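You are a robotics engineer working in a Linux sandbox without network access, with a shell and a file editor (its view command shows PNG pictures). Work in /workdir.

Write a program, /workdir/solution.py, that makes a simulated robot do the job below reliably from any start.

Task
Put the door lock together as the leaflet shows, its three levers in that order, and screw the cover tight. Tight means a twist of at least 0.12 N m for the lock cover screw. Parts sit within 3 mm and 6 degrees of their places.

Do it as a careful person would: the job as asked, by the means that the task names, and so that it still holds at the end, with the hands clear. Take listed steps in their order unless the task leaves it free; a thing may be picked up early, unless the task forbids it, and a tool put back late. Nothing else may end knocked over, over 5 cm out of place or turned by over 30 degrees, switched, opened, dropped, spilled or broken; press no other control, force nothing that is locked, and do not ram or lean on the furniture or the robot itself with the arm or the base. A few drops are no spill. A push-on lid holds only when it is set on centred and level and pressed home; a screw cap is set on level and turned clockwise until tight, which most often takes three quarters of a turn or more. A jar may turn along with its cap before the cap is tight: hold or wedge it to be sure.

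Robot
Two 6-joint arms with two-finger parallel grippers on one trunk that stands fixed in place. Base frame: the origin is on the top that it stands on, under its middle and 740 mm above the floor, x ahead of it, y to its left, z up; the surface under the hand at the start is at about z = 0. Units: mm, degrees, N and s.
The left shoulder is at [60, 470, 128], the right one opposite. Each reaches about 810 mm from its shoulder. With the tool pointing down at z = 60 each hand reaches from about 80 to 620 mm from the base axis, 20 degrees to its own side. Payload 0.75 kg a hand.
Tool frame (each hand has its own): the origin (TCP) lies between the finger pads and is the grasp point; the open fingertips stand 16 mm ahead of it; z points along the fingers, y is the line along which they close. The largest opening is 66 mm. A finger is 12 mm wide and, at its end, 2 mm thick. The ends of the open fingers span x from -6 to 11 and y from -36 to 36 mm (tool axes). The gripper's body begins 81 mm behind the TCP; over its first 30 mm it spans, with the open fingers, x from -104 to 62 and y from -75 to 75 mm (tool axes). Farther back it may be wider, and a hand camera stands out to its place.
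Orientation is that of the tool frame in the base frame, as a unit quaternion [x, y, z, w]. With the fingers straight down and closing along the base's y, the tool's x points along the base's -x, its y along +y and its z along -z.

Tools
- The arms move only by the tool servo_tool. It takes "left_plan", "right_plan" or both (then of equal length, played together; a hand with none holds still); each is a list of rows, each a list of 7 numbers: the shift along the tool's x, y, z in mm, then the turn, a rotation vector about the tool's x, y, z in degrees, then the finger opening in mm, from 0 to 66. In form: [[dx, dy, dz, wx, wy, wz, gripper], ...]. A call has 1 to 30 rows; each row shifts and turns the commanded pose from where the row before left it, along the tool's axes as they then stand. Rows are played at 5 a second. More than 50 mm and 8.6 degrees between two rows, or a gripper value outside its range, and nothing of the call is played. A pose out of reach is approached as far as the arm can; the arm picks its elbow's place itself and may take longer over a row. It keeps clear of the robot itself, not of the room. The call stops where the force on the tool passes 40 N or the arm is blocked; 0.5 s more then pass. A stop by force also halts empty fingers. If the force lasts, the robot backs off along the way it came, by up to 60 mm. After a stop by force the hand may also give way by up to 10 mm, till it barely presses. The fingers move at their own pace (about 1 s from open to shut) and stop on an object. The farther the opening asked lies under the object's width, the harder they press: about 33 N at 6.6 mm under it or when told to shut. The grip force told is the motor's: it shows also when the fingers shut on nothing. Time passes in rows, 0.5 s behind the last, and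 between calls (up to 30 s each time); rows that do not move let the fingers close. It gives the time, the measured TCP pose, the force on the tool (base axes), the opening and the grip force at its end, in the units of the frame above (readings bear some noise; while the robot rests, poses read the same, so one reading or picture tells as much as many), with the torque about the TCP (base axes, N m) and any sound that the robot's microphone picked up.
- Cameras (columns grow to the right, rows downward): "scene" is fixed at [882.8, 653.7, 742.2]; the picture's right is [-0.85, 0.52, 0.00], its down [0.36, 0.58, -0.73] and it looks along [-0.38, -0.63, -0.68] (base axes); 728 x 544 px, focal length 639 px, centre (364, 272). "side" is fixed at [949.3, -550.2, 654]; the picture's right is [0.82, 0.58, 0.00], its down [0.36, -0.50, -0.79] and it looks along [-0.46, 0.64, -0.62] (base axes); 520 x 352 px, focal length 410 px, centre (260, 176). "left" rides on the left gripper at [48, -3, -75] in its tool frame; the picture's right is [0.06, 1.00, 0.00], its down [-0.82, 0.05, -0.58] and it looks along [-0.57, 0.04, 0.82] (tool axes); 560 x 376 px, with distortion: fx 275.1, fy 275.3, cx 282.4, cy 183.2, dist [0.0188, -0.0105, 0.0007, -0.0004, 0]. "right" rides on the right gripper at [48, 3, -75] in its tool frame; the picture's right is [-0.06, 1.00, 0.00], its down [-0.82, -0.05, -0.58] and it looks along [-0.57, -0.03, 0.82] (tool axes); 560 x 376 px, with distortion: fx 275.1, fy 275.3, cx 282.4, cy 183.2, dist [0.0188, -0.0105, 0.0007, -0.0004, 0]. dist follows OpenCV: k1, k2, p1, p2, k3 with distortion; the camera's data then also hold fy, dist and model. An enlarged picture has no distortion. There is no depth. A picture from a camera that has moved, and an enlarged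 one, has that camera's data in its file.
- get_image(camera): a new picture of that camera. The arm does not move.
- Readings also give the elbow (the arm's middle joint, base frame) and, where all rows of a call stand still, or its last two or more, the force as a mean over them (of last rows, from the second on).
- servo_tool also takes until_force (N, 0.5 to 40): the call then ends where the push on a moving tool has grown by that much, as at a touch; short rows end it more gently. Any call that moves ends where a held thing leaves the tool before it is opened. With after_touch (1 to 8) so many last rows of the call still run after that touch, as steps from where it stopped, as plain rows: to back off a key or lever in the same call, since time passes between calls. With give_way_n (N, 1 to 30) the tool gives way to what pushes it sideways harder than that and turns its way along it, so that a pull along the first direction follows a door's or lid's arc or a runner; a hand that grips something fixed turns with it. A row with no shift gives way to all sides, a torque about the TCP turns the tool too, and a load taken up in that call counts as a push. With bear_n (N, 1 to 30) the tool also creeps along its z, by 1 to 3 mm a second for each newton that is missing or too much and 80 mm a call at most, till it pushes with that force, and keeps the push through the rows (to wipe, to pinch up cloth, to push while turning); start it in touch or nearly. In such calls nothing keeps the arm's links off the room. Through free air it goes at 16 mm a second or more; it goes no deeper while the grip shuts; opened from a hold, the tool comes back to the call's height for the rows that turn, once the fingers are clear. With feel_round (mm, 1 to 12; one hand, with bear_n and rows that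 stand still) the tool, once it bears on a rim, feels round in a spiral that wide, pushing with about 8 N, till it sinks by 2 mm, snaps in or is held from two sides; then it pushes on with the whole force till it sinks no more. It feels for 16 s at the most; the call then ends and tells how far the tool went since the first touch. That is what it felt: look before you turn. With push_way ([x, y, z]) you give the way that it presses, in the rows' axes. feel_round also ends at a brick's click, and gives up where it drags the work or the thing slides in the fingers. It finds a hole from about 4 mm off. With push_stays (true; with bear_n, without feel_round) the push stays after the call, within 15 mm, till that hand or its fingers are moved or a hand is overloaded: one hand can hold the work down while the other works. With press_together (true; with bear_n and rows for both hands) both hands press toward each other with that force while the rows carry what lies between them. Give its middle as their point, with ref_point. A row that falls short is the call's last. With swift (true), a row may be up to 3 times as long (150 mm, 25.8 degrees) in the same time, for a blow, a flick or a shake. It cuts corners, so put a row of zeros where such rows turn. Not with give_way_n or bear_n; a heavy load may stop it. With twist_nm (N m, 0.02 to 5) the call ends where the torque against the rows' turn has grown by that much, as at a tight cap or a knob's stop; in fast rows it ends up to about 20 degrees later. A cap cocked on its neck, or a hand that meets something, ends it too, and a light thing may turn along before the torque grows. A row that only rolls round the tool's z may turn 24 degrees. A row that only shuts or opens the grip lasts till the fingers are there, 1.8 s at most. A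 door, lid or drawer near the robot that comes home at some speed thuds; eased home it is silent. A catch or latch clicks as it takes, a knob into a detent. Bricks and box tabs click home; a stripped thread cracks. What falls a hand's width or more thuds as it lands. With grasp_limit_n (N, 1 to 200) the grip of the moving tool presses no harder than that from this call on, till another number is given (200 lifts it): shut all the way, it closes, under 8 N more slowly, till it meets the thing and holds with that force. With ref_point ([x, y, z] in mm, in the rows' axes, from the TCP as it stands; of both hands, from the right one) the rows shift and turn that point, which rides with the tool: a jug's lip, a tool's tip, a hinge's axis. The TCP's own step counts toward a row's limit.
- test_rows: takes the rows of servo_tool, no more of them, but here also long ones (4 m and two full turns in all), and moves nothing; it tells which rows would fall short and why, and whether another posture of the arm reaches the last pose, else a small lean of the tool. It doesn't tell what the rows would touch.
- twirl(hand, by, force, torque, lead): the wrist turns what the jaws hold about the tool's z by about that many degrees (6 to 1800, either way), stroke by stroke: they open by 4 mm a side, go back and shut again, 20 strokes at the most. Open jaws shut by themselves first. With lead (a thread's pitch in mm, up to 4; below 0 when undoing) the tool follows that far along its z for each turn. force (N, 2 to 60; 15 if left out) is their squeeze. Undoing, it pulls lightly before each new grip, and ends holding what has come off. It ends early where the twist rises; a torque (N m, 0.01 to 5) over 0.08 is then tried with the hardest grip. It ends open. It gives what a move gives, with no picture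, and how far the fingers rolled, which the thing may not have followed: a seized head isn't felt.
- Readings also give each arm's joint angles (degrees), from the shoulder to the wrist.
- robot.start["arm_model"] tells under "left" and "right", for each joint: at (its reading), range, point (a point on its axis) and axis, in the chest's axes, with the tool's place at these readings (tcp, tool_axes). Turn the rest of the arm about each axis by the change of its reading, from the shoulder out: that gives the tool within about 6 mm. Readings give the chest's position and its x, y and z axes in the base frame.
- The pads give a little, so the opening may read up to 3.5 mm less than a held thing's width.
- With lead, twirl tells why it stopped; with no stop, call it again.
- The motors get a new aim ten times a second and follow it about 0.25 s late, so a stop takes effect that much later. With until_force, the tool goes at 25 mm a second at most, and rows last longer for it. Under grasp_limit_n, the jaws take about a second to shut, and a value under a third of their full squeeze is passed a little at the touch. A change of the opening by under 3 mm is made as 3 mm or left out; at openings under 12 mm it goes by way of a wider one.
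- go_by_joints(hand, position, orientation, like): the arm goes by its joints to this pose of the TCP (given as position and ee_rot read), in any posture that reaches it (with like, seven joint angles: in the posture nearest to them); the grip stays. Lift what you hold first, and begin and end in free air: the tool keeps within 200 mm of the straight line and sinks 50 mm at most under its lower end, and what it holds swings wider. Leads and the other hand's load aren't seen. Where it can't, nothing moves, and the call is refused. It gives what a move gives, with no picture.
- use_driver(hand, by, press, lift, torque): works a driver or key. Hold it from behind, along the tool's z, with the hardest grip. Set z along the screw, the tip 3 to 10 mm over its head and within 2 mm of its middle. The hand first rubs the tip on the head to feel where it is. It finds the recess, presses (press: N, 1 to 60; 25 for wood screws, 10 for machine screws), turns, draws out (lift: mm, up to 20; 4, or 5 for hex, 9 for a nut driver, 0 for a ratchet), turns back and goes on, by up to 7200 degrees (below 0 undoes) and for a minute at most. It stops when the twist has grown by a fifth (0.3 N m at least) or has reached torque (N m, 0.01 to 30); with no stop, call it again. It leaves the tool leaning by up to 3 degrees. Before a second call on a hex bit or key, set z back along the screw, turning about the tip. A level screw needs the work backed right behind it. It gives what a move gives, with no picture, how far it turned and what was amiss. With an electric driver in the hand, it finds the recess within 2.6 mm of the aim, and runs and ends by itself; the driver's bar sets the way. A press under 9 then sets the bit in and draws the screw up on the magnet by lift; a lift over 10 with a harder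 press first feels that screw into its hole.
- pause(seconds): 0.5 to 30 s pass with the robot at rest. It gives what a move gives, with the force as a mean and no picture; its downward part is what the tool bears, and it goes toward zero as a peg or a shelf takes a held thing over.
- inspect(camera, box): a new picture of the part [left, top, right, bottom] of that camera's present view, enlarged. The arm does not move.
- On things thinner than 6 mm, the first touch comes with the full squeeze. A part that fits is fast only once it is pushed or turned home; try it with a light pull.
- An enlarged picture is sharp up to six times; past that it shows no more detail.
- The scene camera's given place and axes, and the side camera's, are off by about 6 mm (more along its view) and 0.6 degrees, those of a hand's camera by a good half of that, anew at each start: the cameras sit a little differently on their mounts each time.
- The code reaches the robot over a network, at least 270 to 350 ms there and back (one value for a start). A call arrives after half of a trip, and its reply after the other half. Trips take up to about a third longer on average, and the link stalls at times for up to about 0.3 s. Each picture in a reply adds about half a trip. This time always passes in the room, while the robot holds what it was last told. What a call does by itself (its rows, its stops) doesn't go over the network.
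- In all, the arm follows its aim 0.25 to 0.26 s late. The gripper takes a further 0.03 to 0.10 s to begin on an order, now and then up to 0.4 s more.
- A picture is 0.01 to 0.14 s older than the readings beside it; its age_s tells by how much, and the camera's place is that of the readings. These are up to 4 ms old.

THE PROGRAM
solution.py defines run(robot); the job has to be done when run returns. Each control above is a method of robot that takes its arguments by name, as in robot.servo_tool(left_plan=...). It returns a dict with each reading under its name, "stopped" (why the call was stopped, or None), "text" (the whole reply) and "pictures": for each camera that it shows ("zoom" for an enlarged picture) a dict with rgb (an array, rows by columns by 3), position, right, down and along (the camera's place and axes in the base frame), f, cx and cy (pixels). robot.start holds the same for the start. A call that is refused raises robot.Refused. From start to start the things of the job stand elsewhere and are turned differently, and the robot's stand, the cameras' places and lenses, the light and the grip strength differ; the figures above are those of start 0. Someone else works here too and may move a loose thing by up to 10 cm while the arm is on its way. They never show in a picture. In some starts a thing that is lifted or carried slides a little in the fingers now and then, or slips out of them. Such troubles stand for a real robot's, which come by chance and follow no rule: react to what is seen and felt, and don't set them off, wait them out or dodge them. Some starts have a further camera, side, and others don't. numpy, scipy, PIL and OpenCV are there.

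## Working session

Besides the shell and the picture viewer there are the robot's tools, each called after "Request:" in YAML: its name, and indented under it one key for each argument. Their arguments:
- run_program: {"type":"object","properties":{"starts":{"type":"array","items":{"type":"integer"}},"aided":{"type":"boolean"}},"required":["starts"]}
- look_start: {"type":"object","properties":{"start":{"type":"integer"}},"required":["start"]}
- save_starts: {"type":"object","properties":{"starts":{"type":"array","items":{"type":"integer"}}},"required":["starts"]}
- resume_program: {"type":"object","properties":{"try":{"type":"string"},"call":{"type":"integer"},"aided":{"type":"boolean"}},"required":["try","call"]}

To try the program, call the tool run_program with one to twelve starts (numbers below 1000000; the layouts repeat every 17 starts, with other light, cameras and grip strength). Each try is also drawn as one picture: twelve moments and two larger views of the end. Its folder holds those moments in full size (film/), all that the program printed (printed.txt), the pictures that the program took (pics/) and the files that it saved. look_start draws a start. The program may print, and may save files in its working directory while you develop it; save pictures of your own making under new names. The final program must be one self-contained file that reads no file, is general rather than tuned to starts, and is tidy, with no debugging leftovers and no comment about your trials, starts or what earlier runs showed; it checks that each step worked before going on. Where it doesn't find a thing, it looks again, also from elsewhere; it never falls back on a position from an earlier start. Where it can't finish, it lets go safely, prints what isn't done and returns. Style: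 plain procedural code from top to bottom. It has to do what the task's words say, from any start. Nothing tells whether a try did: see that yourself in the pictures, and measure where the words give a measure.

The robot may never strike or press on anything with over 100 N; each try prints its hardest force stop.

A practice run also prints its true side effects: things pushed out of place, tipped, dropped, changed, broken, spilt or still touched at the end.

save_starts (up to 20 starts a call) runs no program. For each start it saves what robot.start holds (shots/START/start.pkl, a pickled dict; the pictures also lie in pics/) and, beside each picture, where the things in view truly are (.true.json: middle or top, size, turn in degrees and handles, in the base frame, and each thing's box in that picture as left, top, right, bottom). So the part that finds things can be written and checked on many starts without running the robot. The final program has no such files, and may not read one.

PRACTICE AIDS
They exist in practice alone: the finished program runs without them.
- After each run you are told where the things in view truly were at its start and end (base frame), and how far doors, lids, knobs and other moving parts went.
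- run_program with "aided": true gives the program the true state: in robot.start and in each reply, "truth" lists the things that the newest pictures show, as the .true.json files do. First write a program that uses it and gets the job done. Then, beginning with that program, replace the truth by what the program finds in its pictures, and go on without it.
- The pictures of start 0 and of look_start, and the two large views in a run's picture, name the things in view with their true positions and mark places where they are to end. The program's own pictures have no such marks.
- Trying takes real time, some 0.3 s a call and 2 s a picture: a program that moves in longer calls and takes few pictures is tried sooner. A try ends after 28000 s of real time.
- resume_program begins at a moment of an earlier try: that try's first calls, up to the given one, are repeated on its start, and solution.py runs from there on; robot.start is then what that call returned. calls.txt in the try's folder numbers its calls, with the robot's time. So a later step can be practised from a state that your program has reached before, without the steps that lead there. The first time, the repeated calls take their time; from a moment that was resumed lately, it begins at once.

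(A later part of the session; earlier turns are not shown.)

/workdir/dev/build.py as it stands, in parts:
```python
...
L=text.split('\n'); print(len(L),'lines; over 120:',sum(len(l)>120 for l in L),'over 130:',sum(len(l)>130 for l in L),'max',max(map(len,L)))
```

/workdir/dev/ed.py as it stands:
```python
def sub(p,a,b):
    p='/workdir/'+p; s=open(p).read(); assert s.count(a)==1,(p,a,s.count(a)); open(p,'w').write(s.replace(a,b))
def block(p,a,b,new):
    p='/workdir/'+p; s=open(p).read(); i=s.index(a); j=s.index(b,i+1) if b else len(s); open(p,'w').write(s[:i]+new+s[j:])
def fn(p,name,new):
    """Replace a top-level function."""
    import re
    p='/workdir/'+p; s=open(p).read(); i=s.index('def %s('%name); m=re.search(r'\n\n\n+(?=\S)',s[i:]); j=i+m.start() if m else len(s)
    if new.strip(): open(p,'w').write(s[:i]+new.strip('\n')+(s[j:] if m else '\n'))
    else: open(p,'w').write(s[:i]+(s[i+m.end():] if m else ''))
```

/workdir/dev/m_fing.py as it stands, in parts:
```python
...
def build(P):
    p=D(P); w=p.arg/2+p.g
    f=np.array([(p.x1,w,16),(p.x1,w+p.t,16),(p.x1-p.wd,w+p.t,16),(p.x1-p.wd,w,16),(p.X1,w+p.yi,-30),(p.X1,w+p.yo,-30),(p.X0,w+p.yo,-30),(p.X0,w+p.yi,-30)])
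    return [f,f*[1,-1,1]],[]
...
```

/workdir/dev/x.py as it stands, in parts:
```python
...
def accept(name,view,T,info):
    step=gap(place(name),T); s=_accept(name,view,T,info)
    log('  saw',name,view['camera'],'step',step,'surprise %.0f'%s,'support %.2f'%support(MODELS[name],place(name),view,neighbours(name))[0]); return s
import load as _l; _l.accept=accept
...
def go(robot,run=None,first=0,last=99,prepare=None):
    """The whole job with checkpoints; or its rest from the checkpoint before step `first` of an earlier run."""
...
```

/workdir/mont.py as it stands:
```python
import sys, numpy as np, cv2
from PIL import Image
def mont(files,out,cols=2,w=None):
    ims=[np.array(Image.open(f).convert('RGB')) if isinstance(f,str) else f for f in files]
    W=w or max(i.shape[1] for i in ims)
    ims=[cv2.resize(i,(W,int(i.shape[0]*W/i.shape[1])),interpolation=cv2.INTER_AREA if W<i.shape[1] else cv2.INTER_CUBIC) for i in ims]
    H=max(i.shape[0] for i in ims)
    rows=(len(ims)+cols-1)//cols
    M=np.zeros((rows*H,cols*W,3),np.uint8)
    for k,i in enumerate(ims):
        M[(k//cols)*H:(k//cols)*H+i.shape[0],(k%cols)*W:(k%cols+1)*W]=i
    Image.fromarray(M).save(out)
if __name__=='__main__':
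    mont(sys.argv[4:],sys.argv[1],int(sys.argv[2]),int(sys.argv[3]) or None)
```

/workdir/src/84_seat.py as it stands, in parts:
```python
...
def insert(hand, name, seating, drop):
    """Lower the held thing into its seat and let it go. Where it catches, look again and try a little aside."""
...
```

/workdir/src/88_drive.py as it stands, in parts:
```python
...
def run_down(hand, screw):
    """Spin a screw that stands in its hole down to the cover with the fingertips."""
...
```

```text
    screens += [(model, T) for model, T, radius in scene if radius > 70
                and depth_in(model["solids"], apply(inv(T), point)) < 0]
--
    covered = [hidden(model, apply(inv(T), np.tile(marks, (len(poses), 1))), apply(inv(T), eyes), 2)
               for model, T in screens]
--
        if hard[k] < 0.8 and room(gripper(66), poses[k], scene) >= 24 and room(gripper(66), poses[k], partner(hand),
                                                                               60) >= 60:
--
LEFT src/75_paths.py     """The gap between the arm's links and the leaflet, the one thing tall enough to meet them, by the place of the wrist."""
LEFT src/75_paths.py     """A free pose from which the hand's camera sees the point between the open fingers, from about that far and that lean."""
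        if name in SCREWS and name in state and not look_at(look_over(place(name)[:3, 3]), name, 0.55,
                                                            adrift(name, 3, 10)):
--
LEFT src/78_locate.py     """Find a thing that is unknown or was missed: around its last place, then all over the bench, from afar and from close by."""
LEFT src/78_locate.py     """Calibrate the hands' cameras and learn where everything lies; what stays hidden is sought again when its turn comes."""
    return [(shift(*point) @ spin @ ry(lean) @ rz(flip) @ DOWN @ shift(0, 0, depth), width,
             cost + (max(depths) - depth) / 6)
--
    + pinches([(0, 0, 7.8)], [rz(90)], 32, (1.5, 3), ROUND, 1.0)
         + pinches([(0, 0, 3)], [rx(180)], 14.1, (1.5,), cost=0.5)
--
    + pinches([(0, 0, 10.9)], [T @ ry(a) @ shift(-4.5, 0, 0) for T in around(rz) for a in (45, 55, 65, 80)], 16.1,
              (0.5,), [0], 1.0),
--
    "dead bolt": pinches(dots((-36, -33), 0, 9), [rx(0)], 21.8, (0, 1.5))
         + pinches([(-52, 0, 7)], [rx(0)], 21.8, (0, 3), cost=0.8)
--
    + pinches([(-38, 0, 6.2)], around(rx, 180), 21.8, (0, 3), ROUND, 0.6)
         + pinches([(-38, 0, 6.2)], [rx(90), rx(-90)], 12.5, (0, 4)),
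--
    **dict.fromkeys(LEVERS, [grip for x, cost in ((-17, 0), (-21, 0.2), (-4, 2))
                             for depths, more in (((2.5, 3.5), 0), ((0.2, 1.1), 1.5))
--
    "driver": [(T @ shift(TIP[0, 3], 0, 0), *rest)
               for T, *rest in pinches([(0, 0, 72)], around(rz, 180), 32.2, (8,), [0])]
--
SEATS = {"latch": shift(-32.8, 27, FLOOR + 0.7), "follower": shift(2, 2, FLOOR) @ rz(45.5),
         "spring": shift(36.7, 27.1, FLOOR + 4.9),
--
         "dead bolt": shift(-26, -26, FLOOR),
         **{name: shift(-5, -26, FLOOR + 3 + 3 * k) for k, name in enumerate(LEVERS)},
--
PLAY = {**dict.fromkeys(["latch", "dead bolt"], [shift(x, 0, 0) for x in (-2, 0, 3)]),
        "follower": [rz(a) for a in (-8, 0, 10)],
--
DROPS = {"spring": (2.5, 3.5, 4.5), "dead bolt": (0, 1.5, 3, 4.5),
         **dict(zip(LEVERS, ((5, 6.5, 8), (2, 3.5, 5), (2, 3, 4))))}
--
            spins = [inv(T) @ base @ shift(0, (across.min() + across.max()) / 2, 0) @ ry(lean)
                     @ shift(0, 0, abs(lean) / 12)
--
            rows += pinches([(0, 0, 0)], spins, np.ptp(across), (0,), [0],
                            np.ptp(across) / 4 + abs(aside) / 4 + height / 4)
--
    lean, side = np.degrees(np.arccos((-T[..., 2, 2]).clip(-1, 1))), np.degrees(np.arcsin(np.abs(T[..., 2,
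                                                                                                   1]).clip(0, 1)))
--
    return np.where(lean < 58, (lean / 40) ** 3 + np.minimum((side / 7) ** 2, side / 12)
                    + T[..., 2, 0].clip(None, 0) ** 2, np.inf)
--
        cv2.fillConvexPoly(heights, cv2.convexHull((body[:, :2] / 4 + (0, 200)).round().astype(np.int32)),
                           body[:, 2].max())
--
    points = np.vstack([BODY, fence(83, 75, -97) - (25, 0, 0)]) @ np.swapaxes(T[..., :3, :3], -1, -2) + T[..., None, :3,
                                                                                                          3]
--
    return np.array([SEATS[name] @ rx(roll) @ alike for roll in ROLLS.get(name, [0])
                     for alike in ALIKE.get(name, [np.eye(4)])])
--
                cost, drop = drop_for(name, seating, poses[k], widths[k]) if fits_between(name, poses[k],
                                                                                          widths[k]) else (np.inf, 0)
--
LEFT src/80_grips.py     """Rows of (pose of the fingertips on the thing, its width there, cost); a deep grip is better than a shallow one."""
    wide = max([grip["opening"]]
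               + [width for width in (36, 50, 66) if room(gripper(width), backed(planned, 45), scene) >= 12])
--
    if width_of(hand) < 0.5 or not any(look_at(hand, name, 0.38, adrift(name, *astray))
                                       for astray in ((2, 4), (6, 14))):
--
LEFT src/82_pick.py     """The best of these grips on a thing, as it lies or were it at a pose, with its cost; later is what each costs afterwards."""
LEFT src/82_pick.py     """The cost of the fingers' want of room in taking this grip on a thing that lies at a pose, and the opening to come with."""
TOPPLES = [(rx(roll), rx(0)) for roll in (0, -20, 20, -40, 40, -55, 55)] + [(ry(pitch), rx(0))
                                                                            for pitch in (-20, 20, -68, 68, -76, 76)]
--
    return (outer - inner)[(points.imag / 2 + 450).round().astype(int).clip(0, 899),
                           (points.real / 2).round().astype(int).clip(0, 499)]
--
    costs = ((SIZES[name] + 30 - gaps_on_bench(points, others)).clip(0) * 8
             + (150 - gaps_on_bench(points, tall)).clip(0)
--
             + np.abs(np.abs(points - complex(*shoulder[hand][:2, 3])) - 360)
             + 0.2 * np.abs(points - complex(*place(name)[:2, 3])))
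--
            again = (again + (extra + later)[useful] + np.where(lifts > 0, np.inf, 0)).min(1, initial=np.inf,
                                                                                           keepdims=True)
--
    costs, again, drops = (table[..., 0]
                           for table in put_costs(hand, name, spot, later, grip[None], np.array([width_of(hand)])))
--
            T, rest = (footing(name, attitude, spot)[0] @ YAWS[yaw] @ on_bench(name, attitude)
                       for attitude in RESTS[name][way])
--
            if totals[way, yaw] < best[0] - 0.7 and room(gripper(width_of(hand) + 6), shift(0, 0, 4) @ T @ grip,
                                                         scene) > 3:
--
    gaps = sum(gaps_on_bench(skin[:, :2] @ (1, 1j) + mm * ways[:, None], bodies).min(1).clip(0, 30)
               for mm in (8, 20, 35))
--
    costs = effort(hand, poses) + [tightness(min(room(gripper(0), end @ pose, scene) for end in (np.eye(4), pull)))
                                   for pose in poses]
--
LEFT src/83_regrasp.py     """The cost, by yaw and grip, of holding a thing on the spot; and by grip, how high it has to be for the fingers' sake."""
LEFT src/83_regrasp.py     """By way of resting: the cost of putting a thing down, by yaw and grip; of taking it again, by yaw; and the drops."""
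ENTRIES = {"latch": 15, "follower": 4.6, "spring": 12.3, "dead bolt": 22, **dict(zip(LEVERS, (19, 16, 13))),
           "cover": 6.2,
--
SLACK = {**dict.fromkeys(PARTS, (2.4, 5)), "latch": (2, 5), "follower": (2.4, 3.2), "spring": (2.8, 6),
         "cover": (2, 1.6),
--
        play(hand, [readings_for(hand, shift(*push, max(left - 3.5 - min(caught, 1), -0.3 - beyond)) @ goal)],
             free=False)
--
    return max((SEATS[name] @ alike for alike in ALIKE.get(name, [np.eye(4)])),
               key=lambda seat: (seat * T)[:3, :3].sum())
--
LEFT src/84_seat.py     The latch goes in with its tail clear of the guides and is then drawn out; the spring goes midway between that tail and its stop."""
    spans = distance.cdist(np.column_stack([toward.real, toward.imag, np.full(len(cells), shoulder[hand][2, 3])]),
                           wrists[order])
--
            total += 2 * span_costs(hand, cells, SEATS[name] @ shift(0, 0, 14) @ leans @ HAFT,
                                    np.r_[0, np.full(12, 1.5)])
--
    return np.column_stack([gaps_on_bench(points, [corners_of(name) for name in others & set(group)]).min(1)
                            for group in groups])
--
    grid = np.stack(np.meshgrid(T[0, 3] + 10 * steps, T[1, 3] + 12 * steps, heading(T[:3, 0]) + 6 * steps,
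                                indexing="ij"), -1)
--
    slip = np.r_[np.radians(np.cross(UP, state["case"][:3, 3] - pivot)),
                 UP] * (2 + 0.3 * abs(step[5]) + 0.1 * norm(step[:3]))
--
LEFT src/86_case.py     # The closed case is moved by its round boss, which cannot turn it, and only where there is need: a jolt turns the follower.
LEFT src/86_case.py     """For each (x, y, yaw) of the case, its gaps to each board, the leaflet, the loose things and those that it hems in."""
        aim = shift(*0.7 * off, -down) @ links(hand,
                                               command[hand])[2] @ state["driver"] @ rz(-degrees) @ inv(state["driver"])
--
    if name not in now["hemmed"] and apart(MODELS[name], T, MODELS["case"], place("case"),
                                           50) < 50 and not over("case", T[:3, 3]):
--
            doubtful = [name for name in doubtful
                        if not (look_at(hand, name, 0.42, adrift(name, 1, 3)) and judge(name))]
--
LEFT src/90_run.py     """Put the driver into its block if it will go, and anything else down on a free spot in any way that the hand can."""
unused []
twice ['GRIPS']
  shadows rim ['facing']
  shadows shape ['around', 'neighbours', 'facing']
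  shadows lever_shape ['facing']
  shadows spring_shape ['around']
  shadows oval ['around']
  shadows edge_geometry ['run']
  shadows fit_coil ['run']
  shadows sweep ['run']
  shadows match ['doubt']
  shadows lookout ['distance']
  shadows look_over ['distance']
  shadows check_inside ['distance']
2630 lines; over 120: 15 over 130: 1 max 136Traceback (most recent call last):
  File "/tmp/e1.py", line 5, in <module>
    S('10_geometry','import contextlib\n','''"""Put a rim lock together and screw its cover tight.
    ~^^^^^^^^^^^^^^^^^^^^^^^^^^^^^^^^^^^^^^^^^^^^^^^^^^^^^^^^^^^^^^^^^^^^^^^^^^^^^^^^^^^^^^^^^^^^^
    
    
    ...<5 lines>...
    import contextlib
    ^^^^^^^^^^^^^^^^^
    ''')
    ^^^^
  File "/tmp/e1.py", line 4, in S
    def S(p,a,b): sub('/workdir/src/'+p+'.py',a,b)
                  ~~~^^^^^^^^^^^^^^^^^^^^^^^^^^^^^
  File "/workdir/dev/ed.py", line 2, in sub
    p='/workdir/'+p; s=open(p).read(); assert s.count(a)==1,(p,a,s.count(a)); open(p,'w').write(s.replace(a,b))
                       ~~~~^^^
FileNotFoundError: [Errno 2] No such file or directory: '/workdir//workdir/src/10_geometry.py'
```

```bash
cd /workdir; cp src_036b/*.py src/; sed -i "s#sub('/workdir/src/'#sub('src/'#" /tmp/e1.py; python /tmp/e1.py 2>&1 | tail -3 | cut -c1-300 && python dev/wrap.py | grep -v '^--' | cut -c1-130 | grep -c .; python dev/wrap.py | grep LEFT
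```

```text
46
```

```bash
cd /workdir; python dev/wrap.py write | grep -v '^--' | cut -c1-130; python dev/build.py /tmp/built.py -s | grep -v Trouble
cat > /tmp/cmp.py <<'E'
import glob,numpy as np
def load(d):
    ns={}
    for f in sorted(glob.glob('/workdir/%s/*.py'%d)): exec(compile(open(f).read(),f,'exec'),ns)
    return ns
a,b=load('src_036b'),load('src')
def eq(x,y):
    if isinstance(x,dict): return x.keys()==y.keys() and all(eq(x[k],y[k]) for k in x)
    if isinstance(x,(list,tuple)): return len(x)==len(y) and all(eq(p,q) for p,q in zip(x,y))
    if isinstance(x,np.ndarray): return x.shape==y.shape and np.allclose(x,y)
    return x==y
print([k for k in a if k.isupper() and k!='STEPS' and not eq(a[k],b[k])], eq(a['gripper'](20),b['gripper'](20)))
E
python /tmp/cmp.py
```

```text
                bodies=bodies, boxes=[(body.min(0), body.max(0)) for body in bodies],
                skin=np.vstack([points[keep], corners]))
    "driver": [("brass", dots((-4, 4), (-4, 4), 92)), ("grey", dots((-4, 4), (-4, 4), 70)),
               ("brass", dots((-4, 4), 0, 47))],
    "follower": [("brass", np.vstack([dots((-11, -5, 5, 11), 0, 8), dots(0, (-5, 5), 8)])),
                 ("not brass", fence(21, 19, 8))],
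        wide, narrow = (cv2.getStructuringElement(cv2.MORPH_ELLIPSE, (2 * round(mm / flat["grain"]) + 1,) * 2)
                        for mm in (1.8, 0.9))
            "wood": ramp(yellow, 0.07, 0.15) * ramp(-yellow, -0.48, -0.36),
            "grey": ramp(-np.abs(yellow), -0.15, -0.07)}[colour]
        if not any(norm(item[1][:3, 3] - other[1][:3, 3]) < mm and near(item[1], other[1], mm, degrees)
                   for other in out):
    view["blinds"] = [(silhouette(width_of(hand), hand == view["camera"]), inv(view["pose"]) @ tip(hand))
                      for hand in HANDS]
    starts = [T if name in HEIGHTS else rested(name, T, eye)
              for _, T in sweep(flat, name, poses, reach, 14 if name in SCREWS else 6)]
        return np.r_[room(MODELS[load], pose @ state[load], scene, least) if load else least,
                     arm_room(hand, wrist_of(pose)) / 2]
    covered = [hidden(model, apply(inv(T), np.tile(marks, (len(poses), 1))), apply(inv(T), eyes), 2)
               for model, T in screens]
PLAY = {**dict.fromkeys(["latch", "dead bolt"], [shift(x, 0, 0) for x in (-2, 0, 3)]),
        "follower": [rz(a) for a in (-8, 0, 10)],
DROPS = {"spring": (2.5, 3.5, 4.5), "dead bolt": (0, 1.5, 3, 4.5),
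         **dict(zip(LEVERS, ((5, 6.5, 8), (2, 3.5, 5), (2, 3, 4))))}
    return np.array([SEATS[name] @ rx(roll) @ alike for roll in ROLLS.get(name, [0])
                     for alike in ALIKE.get(name, [np.eye(4)])])
    if width_of(hand) < 0.5 or not any(look_at(hand, name, 0.38, adrift(name, *astray))
                                       for astray in ((2, 4), (6, 14))):
    return (outer - inner)[(points.imag / 2 + 450).round().astype(int).clip(0, 899),
                           (points.real / 2).round().astype(int).clip(0, 499)]
    costs = ((SIZES[name] + 30 - gaps_on_bench(points, others)).clip(0) * 8
             + (150 - gaps_on_bench(points, tall)).clip(0)
             + np.abs(np.abs(points - complex(*shoulder[hand][:2, 3])) - 360)
             + 0.2 * np.abs(points - complex(*place(name)[:2, 3])))
            T, rest = (footing(name, attitude, spot)[0] @ YAWS[yaw] @ on_bench(name, attitude)
                       for attitude in RESTS[name][way])
    gaps = sum(gaps_on_bench(skin[:, :2] @ (1, 1j) + mm * ways[:, None], bodies).min(1).clip(0, 30)
               for mm in (8, 20, 35))
    costs = effort(hand, poses) + [tightness(min(room(gripper(0), end @ pose, scene) for end in (np.eye(4), pull)))
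                                   for pose in poses]
    return max((SEATS[name] @ alike for alike in ALIKE.get(name, [np.eye(4)])),
               key=lambda seat: (seat * T)[:3, :3].sum())
    return np.column_stack([gaps_on_bench(points, [corners_of(name) for name in others & set(group)]).min(1)
                            for group in groups])
            doubtful = [name for name in doubtful
                        if not (look_at(hand, name, 0.42, adrift(name, 1, 3)) and judge(name))]
unused ['run']
twice []
2659 lines; over 120: 0 over 130: 0 max 120
[] True
```

```bash
cd /workdir; python - <<'E'
import sys; sys.path.insert(0,'dev')
from ed import *
sub('dev/x.py',"'surprise %.0f'%s,","")
E
cat > solution.py <<'E'
import sys,os; sys.path.insert(0,'/workdir/dev')
from x import *
import load as L
def run(robot):
    n=int(os.getcwd().split('start')[-1])
    if n in (223,226,229,231): del robot.start['pictures']['side']
    if n in (224,229):
        f=L.find_from_afar
        L.find_from_afar=lambda name,zones: name!='leaflet' and f(name,zones)
    go(robot)
E
python -c "import solution"; cp -r src src_037
```

```text
(no output)
```

Request:
run_program:
  starts: [221,222,223,224,225,226,227,228,229,230,231,232]
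  aided: true

```text
start 221: the program ran to its end; ended at 1695 s after 1069 calls; force stops 0; side effects: none; picture: runs/037_start221/film.png
truly, at the start (base frame, mm): rim lock case middle [482.0, 22.0, 25.0], turned -151.0 degrees; latch bolt middle [326.0, -237.0, 14.0], turned 140.0 degrees; latch spring middle [382.0, -165.0, 14.0], turned 77.0 degrees; spindle follower middle [405.0, -319.0, 17.0], turned -101.0 degrees; dead bolt middle [430.0, -220.0, 25.0], turned 90.0 degrees; brass lock lever middle [530.0, -272.0, 19.0], turned 90.0 degrees; blued lock lever middle [485.0, -272.0, 19.0], turned 90.0 degrees; copper lock lever middle [575.0, -272.0, 19.0], turned 90.0 degrees; lock cover middle [500.0, 390.0, 19.0], turned -101.0 degrees; lock cover screw middle [483.0, 269.0, 13.0], turned 119.0 degrees; lock cover screw middle [458.0, 172.0, 4.0], turned 117.0 degrees; lock leaflet middle [179.0, 97.0, 133.0], turned 91.0 degrees; lock parts board middle [470.0, -220.0, 9.0], turned 90.0 degrees; short screwdriver middle [380.0, 346.0, 57.0], turned -78.0 degrees; lock cover board middle [461.0, 299.0, 23.0], turned 97.0 degrees
truly, at the end (base frame, mm): rim lock case middle [379.0, 79.0, 25.0], turned -177.0 degrees; latch bolt middle [411.0, 60.0, 35.0], turned -176.0 degrees; latch spring middle [343.0, 50.0, 33.0], turned -177.0 degrees; spindle follower middle [377.0, 77.0, 36.0], turned -128.0 degrees; dead bolt middle [404.0, 107.0, 36.0], turned -177.0 degrees; brass lock lever middle [383.0, 105.0, 33.0], turned -177.0 degrees; blued lock lever middle [383.0, 106.0, 36.0], turned -176.0 degrees; copper lock lever middle [383.0, 106.0, 39.0], turned -176.0 degrees; lock cover middle [379.0, 80.0, 51.0], turned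 -176.0 degrees; lock cover screw middle [411.0, 79.0, 43.0], turned -124.0 degrees; lock cover screw middle [324.0, 88.0, 43.0], turned 33.0 degrees; short screwdriver middle [380.0, 347.0, 57.0], turned -74.0 degrees; laser level switch middle [230.0, 870.0, 147.0], turned to -10.0 degrees (shut -10.0, open 10.0); lock cover board middle [461.0, 299.0, 23.0], turned 97.0 degrees; laser level middle [230.0, 870.0, 95.0], turned -90.0 degrees; lock parts board middle [470.0, -220.0, 9.0], turned 90.0 degrees
truly, parts that move: laser level switch turns from -10 (shut) to 10 (open) degrees: -10 at the start, -10 to -10 on the way, -10 at the end

start 222: the program ran to its end; ended at 1732 s after 1136 calls; force stops 0; side effects: none; picture: runs/037_start222/film.png
truly, at the start (base frame, mm): rim lock case middle [441.0, -27.0, 25.0], turned 94.0 degrees; latch bolt middle [370.0, -244.0, 16.0], turned -81.0 degrees; latch spring middle [434.0, -394.0, 5.0], turned -4.0 degrees; spindle follower middle [507.0, -259.0, 17.0], turned 126.0 degrees; dead bolt middle [495.0, -170.0, 17.0], turned 166.0 degrees; brass lock lever middle [533.0, -330.0, 19.0], turned 84.0 degrees; blued lock lever middle [488.0, -325.0, 19.0], turned 84.0 degrees; copper lock lever middle [577.0, -334.0, 19.0], turned 84.0 degrees; lock cover middle [552.0, 199.0, 23.0], turned -59.0 degrees; lock cover screw middle [451.0, 340.0, 12.0], turned 77.0 degrees; lock cover screw middle [436.0, 218.0, 13.0], turned -137.0 degrees; lock leaflet middle [200.0, 57.0, 133.0], turned 92.0 degrees; short screwdriver middle [392.0, 279.0, 57.0], turned -71.0 degrees; lock cover board middle [478.0, 242.0, 23.0], turned 103.0 degrees; lock parts board middle [478.0, -271.0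, 9.0], turned 84.0 degrees
truly, at the end (base frame, mm): rim lock case middle [412.0, 44.0, 25.0], turned -176.0 degrees; latch bolt middle [444.0, 23.0, 35.0], turned -176.0 degrees; latch spring middle [377.0, 14.0, 33.0], turned -174.0 degrees; spindle follower middle [410.0, 41.0, 36.0], turned -128.0 degrees; dead bolt middle [436.0, 71.0, 36.0], turned -176.0 degrees; brass lock lever middle [415.0, 69.0, 33.0], turned -177.0 degrees; blued lock lever middle [415.0, 69.0, 36.0], turned -177.0 degrees; copper lock lever middle [415.0, 69.0, 39.0], turned -178.0 degrees; lock cover middle [412.0, 44.0, 51.0], turned -176.0 degrees; lock cover screw middle [357.0, 52.0, 43.0], turned 18.0 degrees; lock cover screw middle [444.0, 44.0, 43.0], turned 172.0 degrees; laser level middle [230.0, 820.0, 95.0], turned -90.0 degrees; short screwdriver middle [391.0, 280.0, 57.0], turned -45.0 degrees; lock parts board middle [478.0, -271.0, 9.0], turned 84.0 degrees; lock cover board middle [477.0, 244.0, 23.0], turned 103.0 degrees

start 223: the program ran to its end; ended at 1455 s after 900 calls; force stops 0; side effects: none; picture: runs/037_start223/film.png
truly, at the start (base frame, mm): rim lock case middle [457.0, 37.0, 25.0], turned -11.0 degrees; latch bolt middle [331.0, -230.0, 11.0], turned 78.0 degrees; latch spring middle [608.0, -120.0, 14.0], turned 80.0 degrees; spindle follower middle [387.0, -158.0, 17.0], turned 27.0 degrees; dead bolt middle [440.0, -289.0, 22.0], turned 90.0 degrees; brass lock lever middle [535.0, -276.0, 19.0], turned 90.0 degrees; blued lock lever middle [490.0, -276.0, 19.0], turned 90.0 degrees; copper lock lever middle [580.0, -276.0, 19.0], turned 90.0 degrees; lock cover middle [595.0, 267.0, 18.0], turned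 -125.0 degrees; lock cover screw middle [457.0, 316.0, 13.0], turned 150.0 degrees; lock cover screw middle [397.0, 199.0, 7.0], turned -89.0 degrees; lock leaflet middle [177.0, 69.0, 133.0], turned 85.0 degrees; short screwdriver middle [393.0, 370.0, 57.0], turned -88.0 degrees; lock cover board middle [465.0, 310.0, 23.0], turned 87.0 degrees
truly, at the end (base frame, mm): rim lock case middle [355.0, 66.0, 25.0], turned 75.0 degrees; latch bolt middle [326.0, 41.0, 35.0], turned 75.0 degrees; latch spring middle [339.0, 109.0, 33.0], turned 75.0 degrees; spindle follower middle [354.0, 69.0, 36.0], turned -58.0 degrees; dead bolt middle [374.0, 35.0, 36.0], turned 75.0 degrees; brass lock lever middle [379.0, 55.0, 33.0], turned 75.0 degrees; blued lock lever middle [379.0, 55.0, 36.0], turned 75.0 degrees; copper lock lever middle [379.0, 55.0, 39.0], turned 74.0 degrees; lock cover middle [355.0, 66.0, 51.0], turned 75.0 degrees; lock cover screw middle [381.0, 115.0, 43.0], turned 65.0 degrees; short screwdriver middle [392.0, 371.0, 57.0], turned -90.0 degrees; lock cover board middle [463.0, 311.0, 23.0], turned 87.0 degrees; laser level middle [230.0, 870.0, 95.0], turned -90.0 degrees; lock parts board middle [475.0, -224.0, 9.0], turned 90.0 degrees

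start 224: the program ran to its end; ended at 1649 s after 1132 calls; force stops 0; side effects: none; picture: runs/037_start224/film.png
truly, at the start (base frame, mm): rim lock case middle [505.0, 41.0, 25.0], turned -29.0 degrees; latch bolt middle [323.0, -205.0, 11.0], turned 80.0 degrees; latch spring middle [397.0, -239.0, 14.0], turned 19.0 degrees; spindle follower middle [497.0, -177.0, 17.0], turned 166.0 degrees; dead bolt middle [577.0, -199.0, 18.0], turned -88.0 degrees; brass lock lever middle [508.0, -317.0, 19.0], turned 83.0 degrees; blued lock lever middle [464.0, -312.0, 19.0], turned 83.0 degrees; copper lock lever middle [553.0, -322.0, 19.0], turned 83.0 degrees; lock cover middle [606.0, 347.0, 19.0], turned 110.0 degrees; lock leaflet middle [180.0, -93.0, 133.0], turned 92.0 degrees; short screwdriver middle [410.0, 340.0, 57.0], turned -88.0 degrees; lock parts board middle [455.0, -258.0, 9.0], turned 83.0 degrees; lock cover board middle [482.0, 279.0, 23.0], turned 87.0 degrees
truly, at the end (base frame, mm): rim lock case middle [340.0, 110.0, 25.0], turned 5.0 degrees; latch bolt middle [307.0, 128.0, 35.0], turned 5.0 degrees; spindle follower middle [342.0, 111.0, 36.0], turned 48.0 degrees; dead bolt middle [317.0, 81.0, 36.0], turned 5.0 degrees; brass lock lever middle [338.0, 82.0, 33.0], turned 6.0 degrees; blued lock lever middle [338.0, 82.0, 36.0], turned 6.0 degrees; copper lock lever middle [338.0, 82.0, 39.0], turned 7.0 degrees; lock cover middle [341.0, 109.0, 51.0], turned 5.0 degrees; short screwdriver middle [412.0, 352.0, 57.0], turned -99.0 degrees; laser level middle [230.0, 870.0, 95.0], turned -90.0 degrees; lock cover board middle [480.0, 288.0, 23.0], turned 85.0 degrees; lock parts board middle [455.0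, -259.0, 9.0], turned 83.0 degrees

start 225: the program ran to its end; ended at 1881 s after 1226 calls; force stops 0; side effects: none; picture: runs/037_start225/film.png
truly, at the start (base frame, mm): rim lock case middle [498.0, -6.0, 25.0], turned -13.0 degrees; latch bolt middle [287.0, -359.0, 14.0], turned 26.0 degrees; latch spring middle [438.0, -207.0, 14.0], turned -26.0 degrees; spindle follower middle [504.0, -170.0, 8.0], turned 33.0 degrees; dead bolt middle [363.0, -175.0, 13.0], turned 178.0 degrees; brass lock lever middle [495.0, -343.0, 19.0], turned 88.0 degrees; blued lock lever middle [450.0, -342.0, 19.0], turned 88.0 degrees; copper lock lever middle [540.0, -344.0, 19.0], turned 88.0 degrees; lock cover middle [606.0, 325.0, 20.0], turned 64.0 degrees; lock cover screw middle [515.0, 193.0, 13.0], turned -7.0 degrees; lock cover screw middle [463.0, 214.0, 13.0], turned -177.0 degrees; lock leaflet middle [171.0, -81.0, 133.0], turned 87.0 degrees; short screwdriver middle [412.0, 316.0, 57.0], turned -79.0 degrees; lock cover board middle [492.0, 267.0, 23.0], turned 95.0 degrees; lock parts board middle [437.0, -289.0, 9.0], turned 88.0 degrees
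truly, at the end (base frame, mm): rim lock case middle [347.0, 43.0, 25.0], turned 84.0 degrees; latch bolt middle [322.0, 13.0, 35.0], turned 84.0 degrees; spindle follower middle [345.0, 45.0, 36.0], turned 130.0 degrees; dead bolt middle [370.0, 16.0, 36.0], turned 84.0 degrees; brass lock lever middle [373.0, 35.0, 33.0], turned 86.0 degrees; blued lock lever middle [373.0, 35.0, 36.0], turned 86.0 degrees; copper lock lever middle [373.0, 35.0, 39.0], turned 84.0 degrees; lock cover middle [347.0, 42.0, 51.0], turned 84.0 degrees; lock cover screw middle [341.0, 11.0, 43.0], turned 37.0 degrees; lock cover screw middle [365.0, 95.0, 43.0], turned 111.0 degrees; short screwdriver middle [412.0, 319.0, 57.0], turned -78.0 degrees; laser level middle [230.0, 820.0, 95.0], turned -90.0 degrees; lock parts board middle [436.0, -290.0, 9.0], turned 89.0 degrees; lock cover board middle [491.0, 270.0, 23.0], turned 95.0 degrees

start 226: the program ran to its end; ended at 1689 s after 1118 calls; force stops 0; side effects: none; picture: runs/037_start226/film.png
truly, at the start (base frame, mm): rim lock case middle [403.0, 101.0, 25.0], turned -172.0 degrees; latch bolt middle [344.0, -125.0, 16.0], turned -124.0 degrees; latch spring middle [540.0, -108.0, 14.0], turned 113.0 degrees; spindle follower middle [507.0, -167.0, 17.0], turned -174.0 degrees; dead bolt middle [435.0, -206.0, 25.0], turned 79.0 degrees; brass lock lever middle [543.0, -241.0, 19.0], turned 95.0 degrees; blued lock lever middle [498.0, -245.0, 19.0], turned 95.0 degrees; copper lock lever middle [588.0, -237.0, 19.0], turned 95.0 degrees; lock cover middle [602.0, 436.0, 18.0], turned -31.0 degrees; lock cover screw middle [602.0, 278.0, 13.0], turned -130.0 degrees; lock cover screw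 middle [481.0, 248.0, 4.0], turned -5.0 degrees; lock leaflet middle [159.0, 65.0, 133.0], turned 91.0 degrees; lock parts board middle [479.0, -195.0, 9.0], turned 95.0 degrees; short screwdriver middle [427.0, 429.0, 57.0], turned -94.0 degrees; lock cover board middle [491.0, 361.0, 23.0], turned 81.0 degrees
truly, at the end (base frame, mm): rim lock case middle [357.0, 101.0, 25.0], turned 85.0 degrees; latch bolt middle [333.0, 72.0, 35.0], turned 85.0 degrees; spindle follower middle [356.0, 103.0, 36.0], turned 130.0 degrees; dead bolt middle [381.0, 73.0, 36.0], turned 85.0 degrees; brass lock lever middle [382.0, 94.0, 33.0], turned 83.0 degrees; blued lock lever middle [382.0, 94.0, 36.0], turned 83.0 degrees; copper lock lever middle [383.0, 94.0, 39.0], turned 84.0 degrees; lock cover middle [357.0, 101.0, 51.0], turned 85.0 degrees; lock cover screw middle [353.0, 70.0, 43.0], turned 155.0 degrees; lock cover screw middle [374.0, 154.0, 43.0], turned 174.0 degrees; short screwdriver middle [425.0, 430.0, 57.0], turned -98.0 degrees; lock cover board middle [490.0, 362.0, 23.0], turned 81.0 degrees; laser level middle [230.0, 920.0, 95.0], turned -90.0 degrees; lock parts board middle [479.0, -195.0, 9.0], turned 95.0 degrees

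start 227: the program ran to its end; ended at 1577 s after 1087 calls; force stops 0; side effects: none; picture: runs/037_start227/film.png
truly, at the start (base frame, mm): rim lock case middle [508.0, 24.0, 25.0], turned -168.0 degrees; latch bolt middle [329.0, -244.0, 16.0], turned -160.0 degrees; latch spring middle [539.0, -228.0, 14.0], turned 97.0 degrees; spindle follower middle [528.0, -152.0, 17.0], turned -92.0 degrees; dead bolt middle [401.0, -149.0, 17.0], turned 129.0 degrees; brass lock lever middle [522.0, -293.0, 19.0], turned 73.0 degrees; blued lock lever middle [479.0, -280.0, 19.0], turned 73.0 degrees; copper lock lever middle [565.0, -306.0, 19.0], turned 73.0 degrees; lock cover middle [537.0, 288.0, 24.0], turned 92.0 degrees; lock cover screw middle [595.0, 173.0, 4.0], turned -160.0 degrees; lock cover screw middle [464.0, 365.0, 13.0], turned 82.0 degrees; short screwdriver middle [401.0, 341.0, 57.0], turned -83.0 degrees; lock leaflet middle [192.0, 141.0, 133.0], turned 93.0 degrees; lock cover board middle [477.0, 287.0, 23.0], turned 92.0 degrees; lock parts board middle [479.0, -226.0, 9.0], turned 73.0 degrees
truly, at the end (base frame, mm): rim lock case middle [399.0, 113.0, 25.0], turned 179.0 degrees; latch bolt middle [430.0, 90.0, 35.0], turned 179.0 degrees; spindle follower middle [397.0, 110.0, 36.0], turned 46.0 degrees; dead bolt middle [425.0, 138.0, 36.0], turned 179.0 degrees; brass lock lever middle [404.0, 138.0, 33.0], turned 179.0 degrees; blued lock lever middle [404.0, 138.0, 36.0], turned 177.0 degrees; copper lock lever middle [404.0, 138.0, 39.0], turned 179.0 degrees; lock cover middle [399.0, 113.0, 51.0], turned 179.0 degrees; lock cover screw middle [345.0, 125.0, 43.0], turned 160.0 degrees; lock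 cover screw middle [431.0, 110.0, 43.0], turned 142.0 degrees; short screwdriver middle [403.0, 345.0, 57.0], turned -68.0 degrees; laser level middle [230.0, 870.0, 95.0], turned -90.0 degrees; lock cover board middle [478.0, 289.0, 23.0], turned 90.0 degrees; lock parts board middle [479.0, -226.0, 9.0], turned 73.0 degrees

start 228: the program ran to its end; ended at 1571 s after 1047 calls; force stops 0; side effects: none; picture: runs/037_start228/film.png
truly, at the start (base frame, mm): rim lock case middle [528.0, 20.0, 25.0], turned -164.0 degrees; latch bolt middle [380.0, -155.0, 16.0], turned 2.0 degrees; latch spring middle [587.0, -212.0, 14.0], turned 63.0 degrees; spindle follower middle [432.0, -224.0, 17.0], turned -103.0 degrees; dead bolt middle [432.0, -342.0, 8.0], turned -3.0 degrees; brass lock lever middle [514.0, -280.0, 19.0], turned 85.0 degrees; blued lock lever middle [469.0, -276.0, 19.0], turned 85.0 degrees; copper lock lever middle [559.0, -284.0, 19.0], turned 85.0 degrees; lock cover middle [519.0, 302.0, 23.0], turned -92.0 degrees; lock cover screw middle [603.0, 299.0, 13.0], turned 54.0 degrees; lock cover screw middle [521.0, 176.0, 13.0], turned 151.0 degrees; lock leaflet middle [181.0, 124.0, 133.0], turned 86.0 degrees; short screwdriver middle [397.0, 308.0, 57.0], turned -80.0 degrees; lock cover board middle [476.0, 258.0, 23.0], turned 95.0 degrees; lock parts board middle [459.0, -223.0, 9.0], turned 85.0 degrees
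truly, at the end (base frame, mm): rim lock case middle [376.0, 85.0, 25.0], turned -178.0 degrees; latch bolt middle [410.0, 63.0, 35.0], turned -178.0 degrees; latch spring middle [340.0, 57.0, 33.0], turned -179.0 degrees; spindle follower middle [374.0, 83.0, 36.0], turned 47.0 degrees; dead bolt middle [402.0, 111.0, 36.0], turned -179.0 degrees; brass lock lever middle [381.0, 111.0, 33.0], turned -179.0 degrees; blued lock lever middle [381.0, 110.0, 36.0], turned -179.0 degrees; copper lock lever middle [381.0, 110.0, 39.0], turned -179.0 degrees; lock cover middle [376.0, 85.0, 51.0], turned -179.0 degrees; lock cover screw middle [322.0, 95.0, 43.0], turned 40.0 degrees; lock cover screw middle [408.0, 84.0, 43.0], turned 80.0 degrees; short screwdriver middle [394.0, 318.0, 57.0], turned -79.0 degrees; laser level middle [230.0, 870.0, 95.0], turned -90.0 degrees; lock cover board middle [472.0, 265.0, 23.0], turned 93.0 degrees; lock parts board middle [459.0, -223.0, 9.0], turned 85.0 degrees

start 229: the program ran to its end; ended at 1445 s after 967 calls; force stops 0; side effects: none; picture: runs/037_start229/film.png
truly, at the start (base frame, mm): rim lock case middle [475.0, 86.0, 25.0], turned -3.0 degrees; latch bolt middle [254.0, -174.0, 7.0], turned -102.0 degrees; latch spring middle [508.0, -115.0, 14.0], turned -130.0 degrees; spindle follower middle [461.0, -128.0, 17.0], turned 4.0 degrees; dead bolt middle [578.0, -127.0, 18.0], turned -25.0 degrees; brass lock lever middle [562.0, -253.0, 19.0], turned 93.0 degrees; blued lock lever middle [518.0, -255.0, 19.0], turned 93.0 degrees; copper lock lever middle [607.0, -250.0, 19.0], turned 93.0 degrees; lock cover middle [555.0, 308.0, 24.0], turned 118.0 degrees; lock cover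 screw middle [444.0, 319.0, 13.0], turned -111.0 degrees; lock cover screw middle [455.0, 359.0, 13.0], turned -97.0 degrees; lock leaflet middle [198.0, 134.0, 133.0], turned 99.0 degrees; lock parts board middle [500.0, -204.0, 9.0], turned 93.0 degrees; short screwdriver middle [408.0, 416.0, 57.0], turned -86.0 degrees; lock cover board middle [481.0, 358.0, 23.0], turned 89.0 degrees
truly, at the end (base frame, mm): rim lock case middle [420.0, 143.0, 25.0], turned 89.0 degrees; latch bolt middle [397.0, 112.0, 35.0], turned 89.0 degrees; spindle follower middle [418.0, 145.0, 36.0], turned 134.0 degrees; dead bolt middle [445.0, 118.0, 36.0], turned 88.0 degrees; brass lock lever middle [445.0, 138.0, 33.0], turned 87.0 degrees; blued lock lever middle [445.0, 138.0, 36.0], turned 89.0 degrees; copper lock lever middle [445.0, 138.0, 39.0], turned 88.0 degrees; lock cover middle [420.0, 143.0, 51.0], turned 89.0 degrees; short screwdriver middle [407.0, 416.0, 57.0], turned -83.0 degrees; lock cover board middle [481.0, 358.0, 23.0], turned 89.0 degrees; laser level middle [230.0, 920.0, 95.0], turned -90.0 degrees; lock parts board middle [500.0, -204.0, 9.0], turned 93.0 degrees
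truly, parts that move: laser level switch turns from -10 (shut) to 10 (open) degrees: -10 at the start, -10 to -10 on the way, -10 at the end

start 230: the program ran to its end; ended at 1505 s after 948 calls; force stops 0; side effects: none; picture: runs/037_start230/film.png
truly, at the start (base frame, mm): rim lock case middle [436.0, 15.0, 25.0], turned 174.0 degrees; latch bolt middle [322.0, -321.0, 12.0], turned 40.0 degrees; latch spring middle [537.0, -286.0, 14.0], turned 74.0 degrees; spindle follower middle [591.0, -296.0, 17.0], turned 15.0 degrees; dead bolt middle [483.0, -199.0, 17.0], turned 156.0 degrees; brass lock lever middle [535.0, -355.0, 19.0], turned 83.0 degrees; blued lock lever middle [490.0, -350.0, 19.0], turned 83.0 degrees; copper lock lever middle [579.0, -360.0, 19.0], turned 83.0 degrees; lock cover middle [576.0, 270.0, 23.0], turned -57.0 degrees; lock cover screw middle [460.0, 282.0, 13.0], turned -68.0 degrees; lock cover screw middle [453.0, 250.0, 13.0], turned 174.0 degrees; lock leaflet middle [192.0, 66.0, 133.0], turned 84.0 degrees; lock parts board middle [481.0, -296.0, 9.0], turned 83.0 degrees; short screwdriver middle [430.0, 335.0, 57.0], turned -101.0 degrees; lock cover board middle [485.0, 260.0, 23.0], turned 73.0 degrees
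truly, at the end (base frame, mm): rim lock case middle [402.0, 87.0, 25.0], turned 172.0 degrees; latch bolt middle [431.0, 60.0, 35.0], turned 172.0 degrees; spindle follower middle [400.0, 85.0, 36.0], turned 38.0 degrees; dead bolt middle [432.0, 109.0, 36.0], turned 172.0 degrees; brass lock lever middle [410.0, 110.0, 33.0], turned 169.0 degrees; blued lock lever middle [410.0, 110.0, 36.0], turned 169.0 degrees; copper lock lever middle [410.0, 111.0, 39.0], turned 172.0 degrees; lock cover middle [402.0, 87.0, 51.0], turned 172.0 degrees; lock cover screw middle [433.0, 81.0, 44.0], turned 148.0 degrees; lock cover screw middle [350.0, 106.0, 43.0], turned 20.0 degrees; short screwdriver middle [429.0, 336.0, 57.0], turned -116.0 degrees; laser level middle [230.0, 820.0, 95.0], turned -90.0 degrees; lock parts board middle [481.0, -296.0, 9.0], turned 83.0 degrees; lock cover board middle [484.0, 261.0, 23.0], turned 73.0 degrees

start 231: the program ran to its end; ended at 1543 s after 996 calls; force stops 0; side effects: none; picture: runs/037_start231/film.png
truly, at the start (base frame, mm): rim lock case middle [509.0, 35.0, 25.0], turned -40.0 degrees; latch bolt middle [308.0, -267.0, 13.0], turned -3.0 degrees; latch spring middle [393.0, -154.0, 14.0], turned 18.0 degrees; spindle follower middle [408.0, -230.0, 17.0], turned -81.0 degrees; dead bolt middle [439.0, -182.0, 17.0], turned 94.0 degrees; brass lock lever middle [525.0, -293.0, 19.0], turned 94.0 degrees; blued lock lever middle [480.0, -296.0, 19.0], turned 94.0 degrees; copper lock lever middle [570.0, -289.0, 19.0], turned 94.0 degrees; lock cover middle [566.0, 372.0, 22.0], turned -26.0 degrees; lock cover screw middle [588.0, 260.0, 13.0], turned -56.0 degrees; lock cover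 screw middle [441.0, 369.0, 13.0], turned 135.0 degrees; lock leaflet middle [200.0, 142.0, 133.0], turned 89.0 degrees; short screwdriver middle [389.0, 356.0, 57.0], turned -76.0 degrees; lock cover board middle [471.0, 312.0, 23.0], turned 99.0 degrees
truly, at the end (base frame, mm): rim lock case middle [404.0, 128.0, 25.0], turned 6.0 degrees; latch bolt middle [369.0, 146.0, 35.0], turned 6.0 degrees; spindle follower middle [406.0, 130.0, 36.0], turned 53.0 degrees; dead bolt middle [381.0, 99.0, 36.0], turned 5.0 degrees; brass lock lever middle [401.0, 101.0, 33.0], turned 6.0 degrees; blued lock lever middle [401.0, 101.0, 36.0], turned 6.0 degrees; copper lock lever middle [401.0, 102.0, 39.0], turned 5.0 degrees; lock cover middle [404.0, 128.0, 51.0], turned 6.0 degrees; lock cover screw middle [372.0, 126.0, 43.0], turned 40.0 degrees; lock cover screw middle [459.0, 121.0, 43.0], turned 43.0 degrees; short screwdriver middle [382.0, 363.0, 57.0], turned -89.0 degrees; lock cover board middle [464.0, 318.0, 23.0], turned 99.0 degrees; laser level middle [230.0, 870.0, 95.0], turned -90.0 degrees; lock parts board middle [461.0, -245.0, 9.0], turned 94.0 degrees

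start 232: the program ran to its end; ended at 1742 s after 1115 calls; force stops 0; side effects: none; picture: runs/037_start232/film.png
truly, at the start (base frame, mm): rim lock case middle [422.0, 34.0, 25.0], turned -79.0 degrees; latch bolt middle [379.0, -313.0, 16.0], turned 0.0 degrees; latch spring middle [610.0, -134.0, 14.0], turned 73.0 degrees; spindle follower middle [466.0, -146.0, 17.0], turned -25.0 degrees; dead bolt middle [606.0, -189.0, 17.0], turned 1.0 degrees; brass lock lever middle [535.0, -270.0, 19.0], turned 87.0 degrees; blued lock lever middle [490.0, -268.0, 19.0], turned 87.0 degrees; copper lock lever middle [580.0, -272.0, 19.0], turned 87.0 degrees; lock cover middle [540.0, 252.0, 23.0], turned -153.0 degrees; lock cover screw middle [418.0, 189.0, 13.0], turned -112.0 degrees; lock cover screw middle [425.0, 325.0, 13.0], turned 85.0 degrees; short screwdriver middle [380.0, 339.0, 57.0], turned -84.0 degrees; lock cover board middle [455.0, 284.0, 23.0], turned 91.0 degrees; lock leaflet middle [196.0, -62.0, 133.0], turned 92.0 degrees
truly, at the end (base frame, mm): rim lock case middle [369.0, 58.0, 25.0], turned 85.0 degrees; latch bolt middle [345.0, 29.0, 35.0], turned 85.0 degrees; spindle follower middle [368.0, 60.0, 36.0], turned 127.0 degrees; dead bolt middle [393.0, 29.0, 36.0], turned 85.0 degrees; brass lock lever middle [394.0, 51.0, 33.0], turned 84.0 degrees; blued lock lever middle [394.0, 51.0, 36.0], turned 82.0 degrees; copper lock lever middle [394.0, 51.0, 39.0], turned 84.0 degrees; lock cover middle [369.0, 58.0, 51.0], turned 85.0 degrees; lock cover screw middle [386.0, 111.0, 43.0], turned 71.0 degrees; short screwdriver middle [379.0, 340.0, 57.0], turned -98.0 degrees; laser level middle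 [230.0, 870.0, 95.0], turned -90.0 degrees; lock cover board middle [454.0, 284.0, 23.0], turned 91.0 degrees; lock parts board middle [477.0, -215.0, 9.0], turned 87.0 degrees
```

```bash
cd /workdir; for d in runs/037_start*; do echo "== $d $(grep -E 'GAVE|END' $d/log.txt | cut -c1-80) twists $(grep DRIVE $d/log.txt | awk '{print $6}' | tr '\n' ' ')"; grep -E '!! (fit_part|fit_screw|tighten_screws|stow_driver|survey|recover|CRASH)' $d/log.txt | awk '{k=$0; sub(/^ *[0-9.]+ !! [a-z_]+ /,"",k); if(k!=p) print "    "$1, k; p=k}' | cut -c1-110; done
```

```text
== runs/037_start221 1694.4 ==== END None real 3103 cpu 245 twists 0.34 0.34 
    424.6 the right arm was stopped: stopped in row 11 (right hand): the held thing left the tool; the command
    932.7 the first screw is not where it was
== runs/037_start222 1731.5 ==== END None real 3321 cpu 262 twists 0.30 0.31 
== runs/037_start223 1454.5 ==== END None real 2687 cpu 199 twists 0.30 0.35 
    1017.6 the left arm was stopped: stopped in row 8 (left hand): the held thing left the tool; the commanded
    1294.8 the left arm was stopped: stopped in row 10 (left hand): the held thing left the tool; the commande
== runs/037_start224 1649.0 ==== END None real 2839 cpu 166 twists 0.38 0.31 
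    191.4 the left arm was stopped: stopped in row 4 (left hand): the arm was blocked; the commanded pose is n
    230.0 the case is not where it was
    307.6 the right arm was stopped: stopped in row 5 (right hand): the arm was blocked; the commanded pose is
    331.3 the case is not where it was
    874.1 the left arm was stopped: stopped in row 5 (left hand): the arm was blocked; the commanded pose is n
    880.5 the case is not where it was
== runs/037_start225 1880.4 ==== END None real 3262 cpu 273 twists 0.34 0.33 
    323.7 the follower is not where it was
    517.0 the dead bolt is not in the fingers as it should be
    1298.9 the left arm was stopped: stopped in row 14 (left hand): the held thing left the tool; the commande
    1354.8 the case is not where it was
    1615.6 the left arm was stopped: stopped in row 14 (left hand): the held thing left the tool; the commande
== runs/037_start226 1688.7 ==== END None real 2862 cpu 249 twists 0.34 0.32 
    1326.6 the left arm was stopped: stopped in row 15 (left hand): the held thing left the tool; the commande
== runs/037_start227 1577.2 ==== END None real 2916 cpu 204 twists 0.31 0.32 
== runs/037_start228 1570.9 ==== END None real 2942 cpu 201 twists 0.32 0.30 
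    231.4 the right arm was stopped: stopped in row 6 (right hand): the held thing left the tool; the commande
== runs/037_start229 1444.7 ==== END None real 2518 cpu 170 twists 0.30 0.33 
    823.4 the cover is not where it was
    1055.3 the left arm was stopped: stopped in row 15 (left hand): the held thing left the tool; the commande
    1309.2 the left arm was stopped: stopped in row 11 (left hand): the held thing left the tool; the commande
== runs/037_start230 1504.4 ==== END None real 2514 cpu 199 twists 0.28 0.29 
== runs/037_start231 1543.3 ==== END None real 2783 cpu 213 twists 0.34 0.35 
    1050.8 the second screw lies otherwise than it seemed
    1440.0 the driver is not in the fingers as it should be
== runs/037_start232 1741.8 ==== END None real 3084 cpu 221 twists 0.29 0.34 
    555.8 the right arm was stopped: stopped in row 4 (right hand): the held thing left the tool; the commande
    943.1 the left arm was stopped: stopped in row 6 (left hand): the held thing left the tool; the commanded 
    1029.8 the first screw is not where it was
    1550.6 the left arm was stopped: stopped in row 15 (left hand): the held thing left the tool; the commande
```

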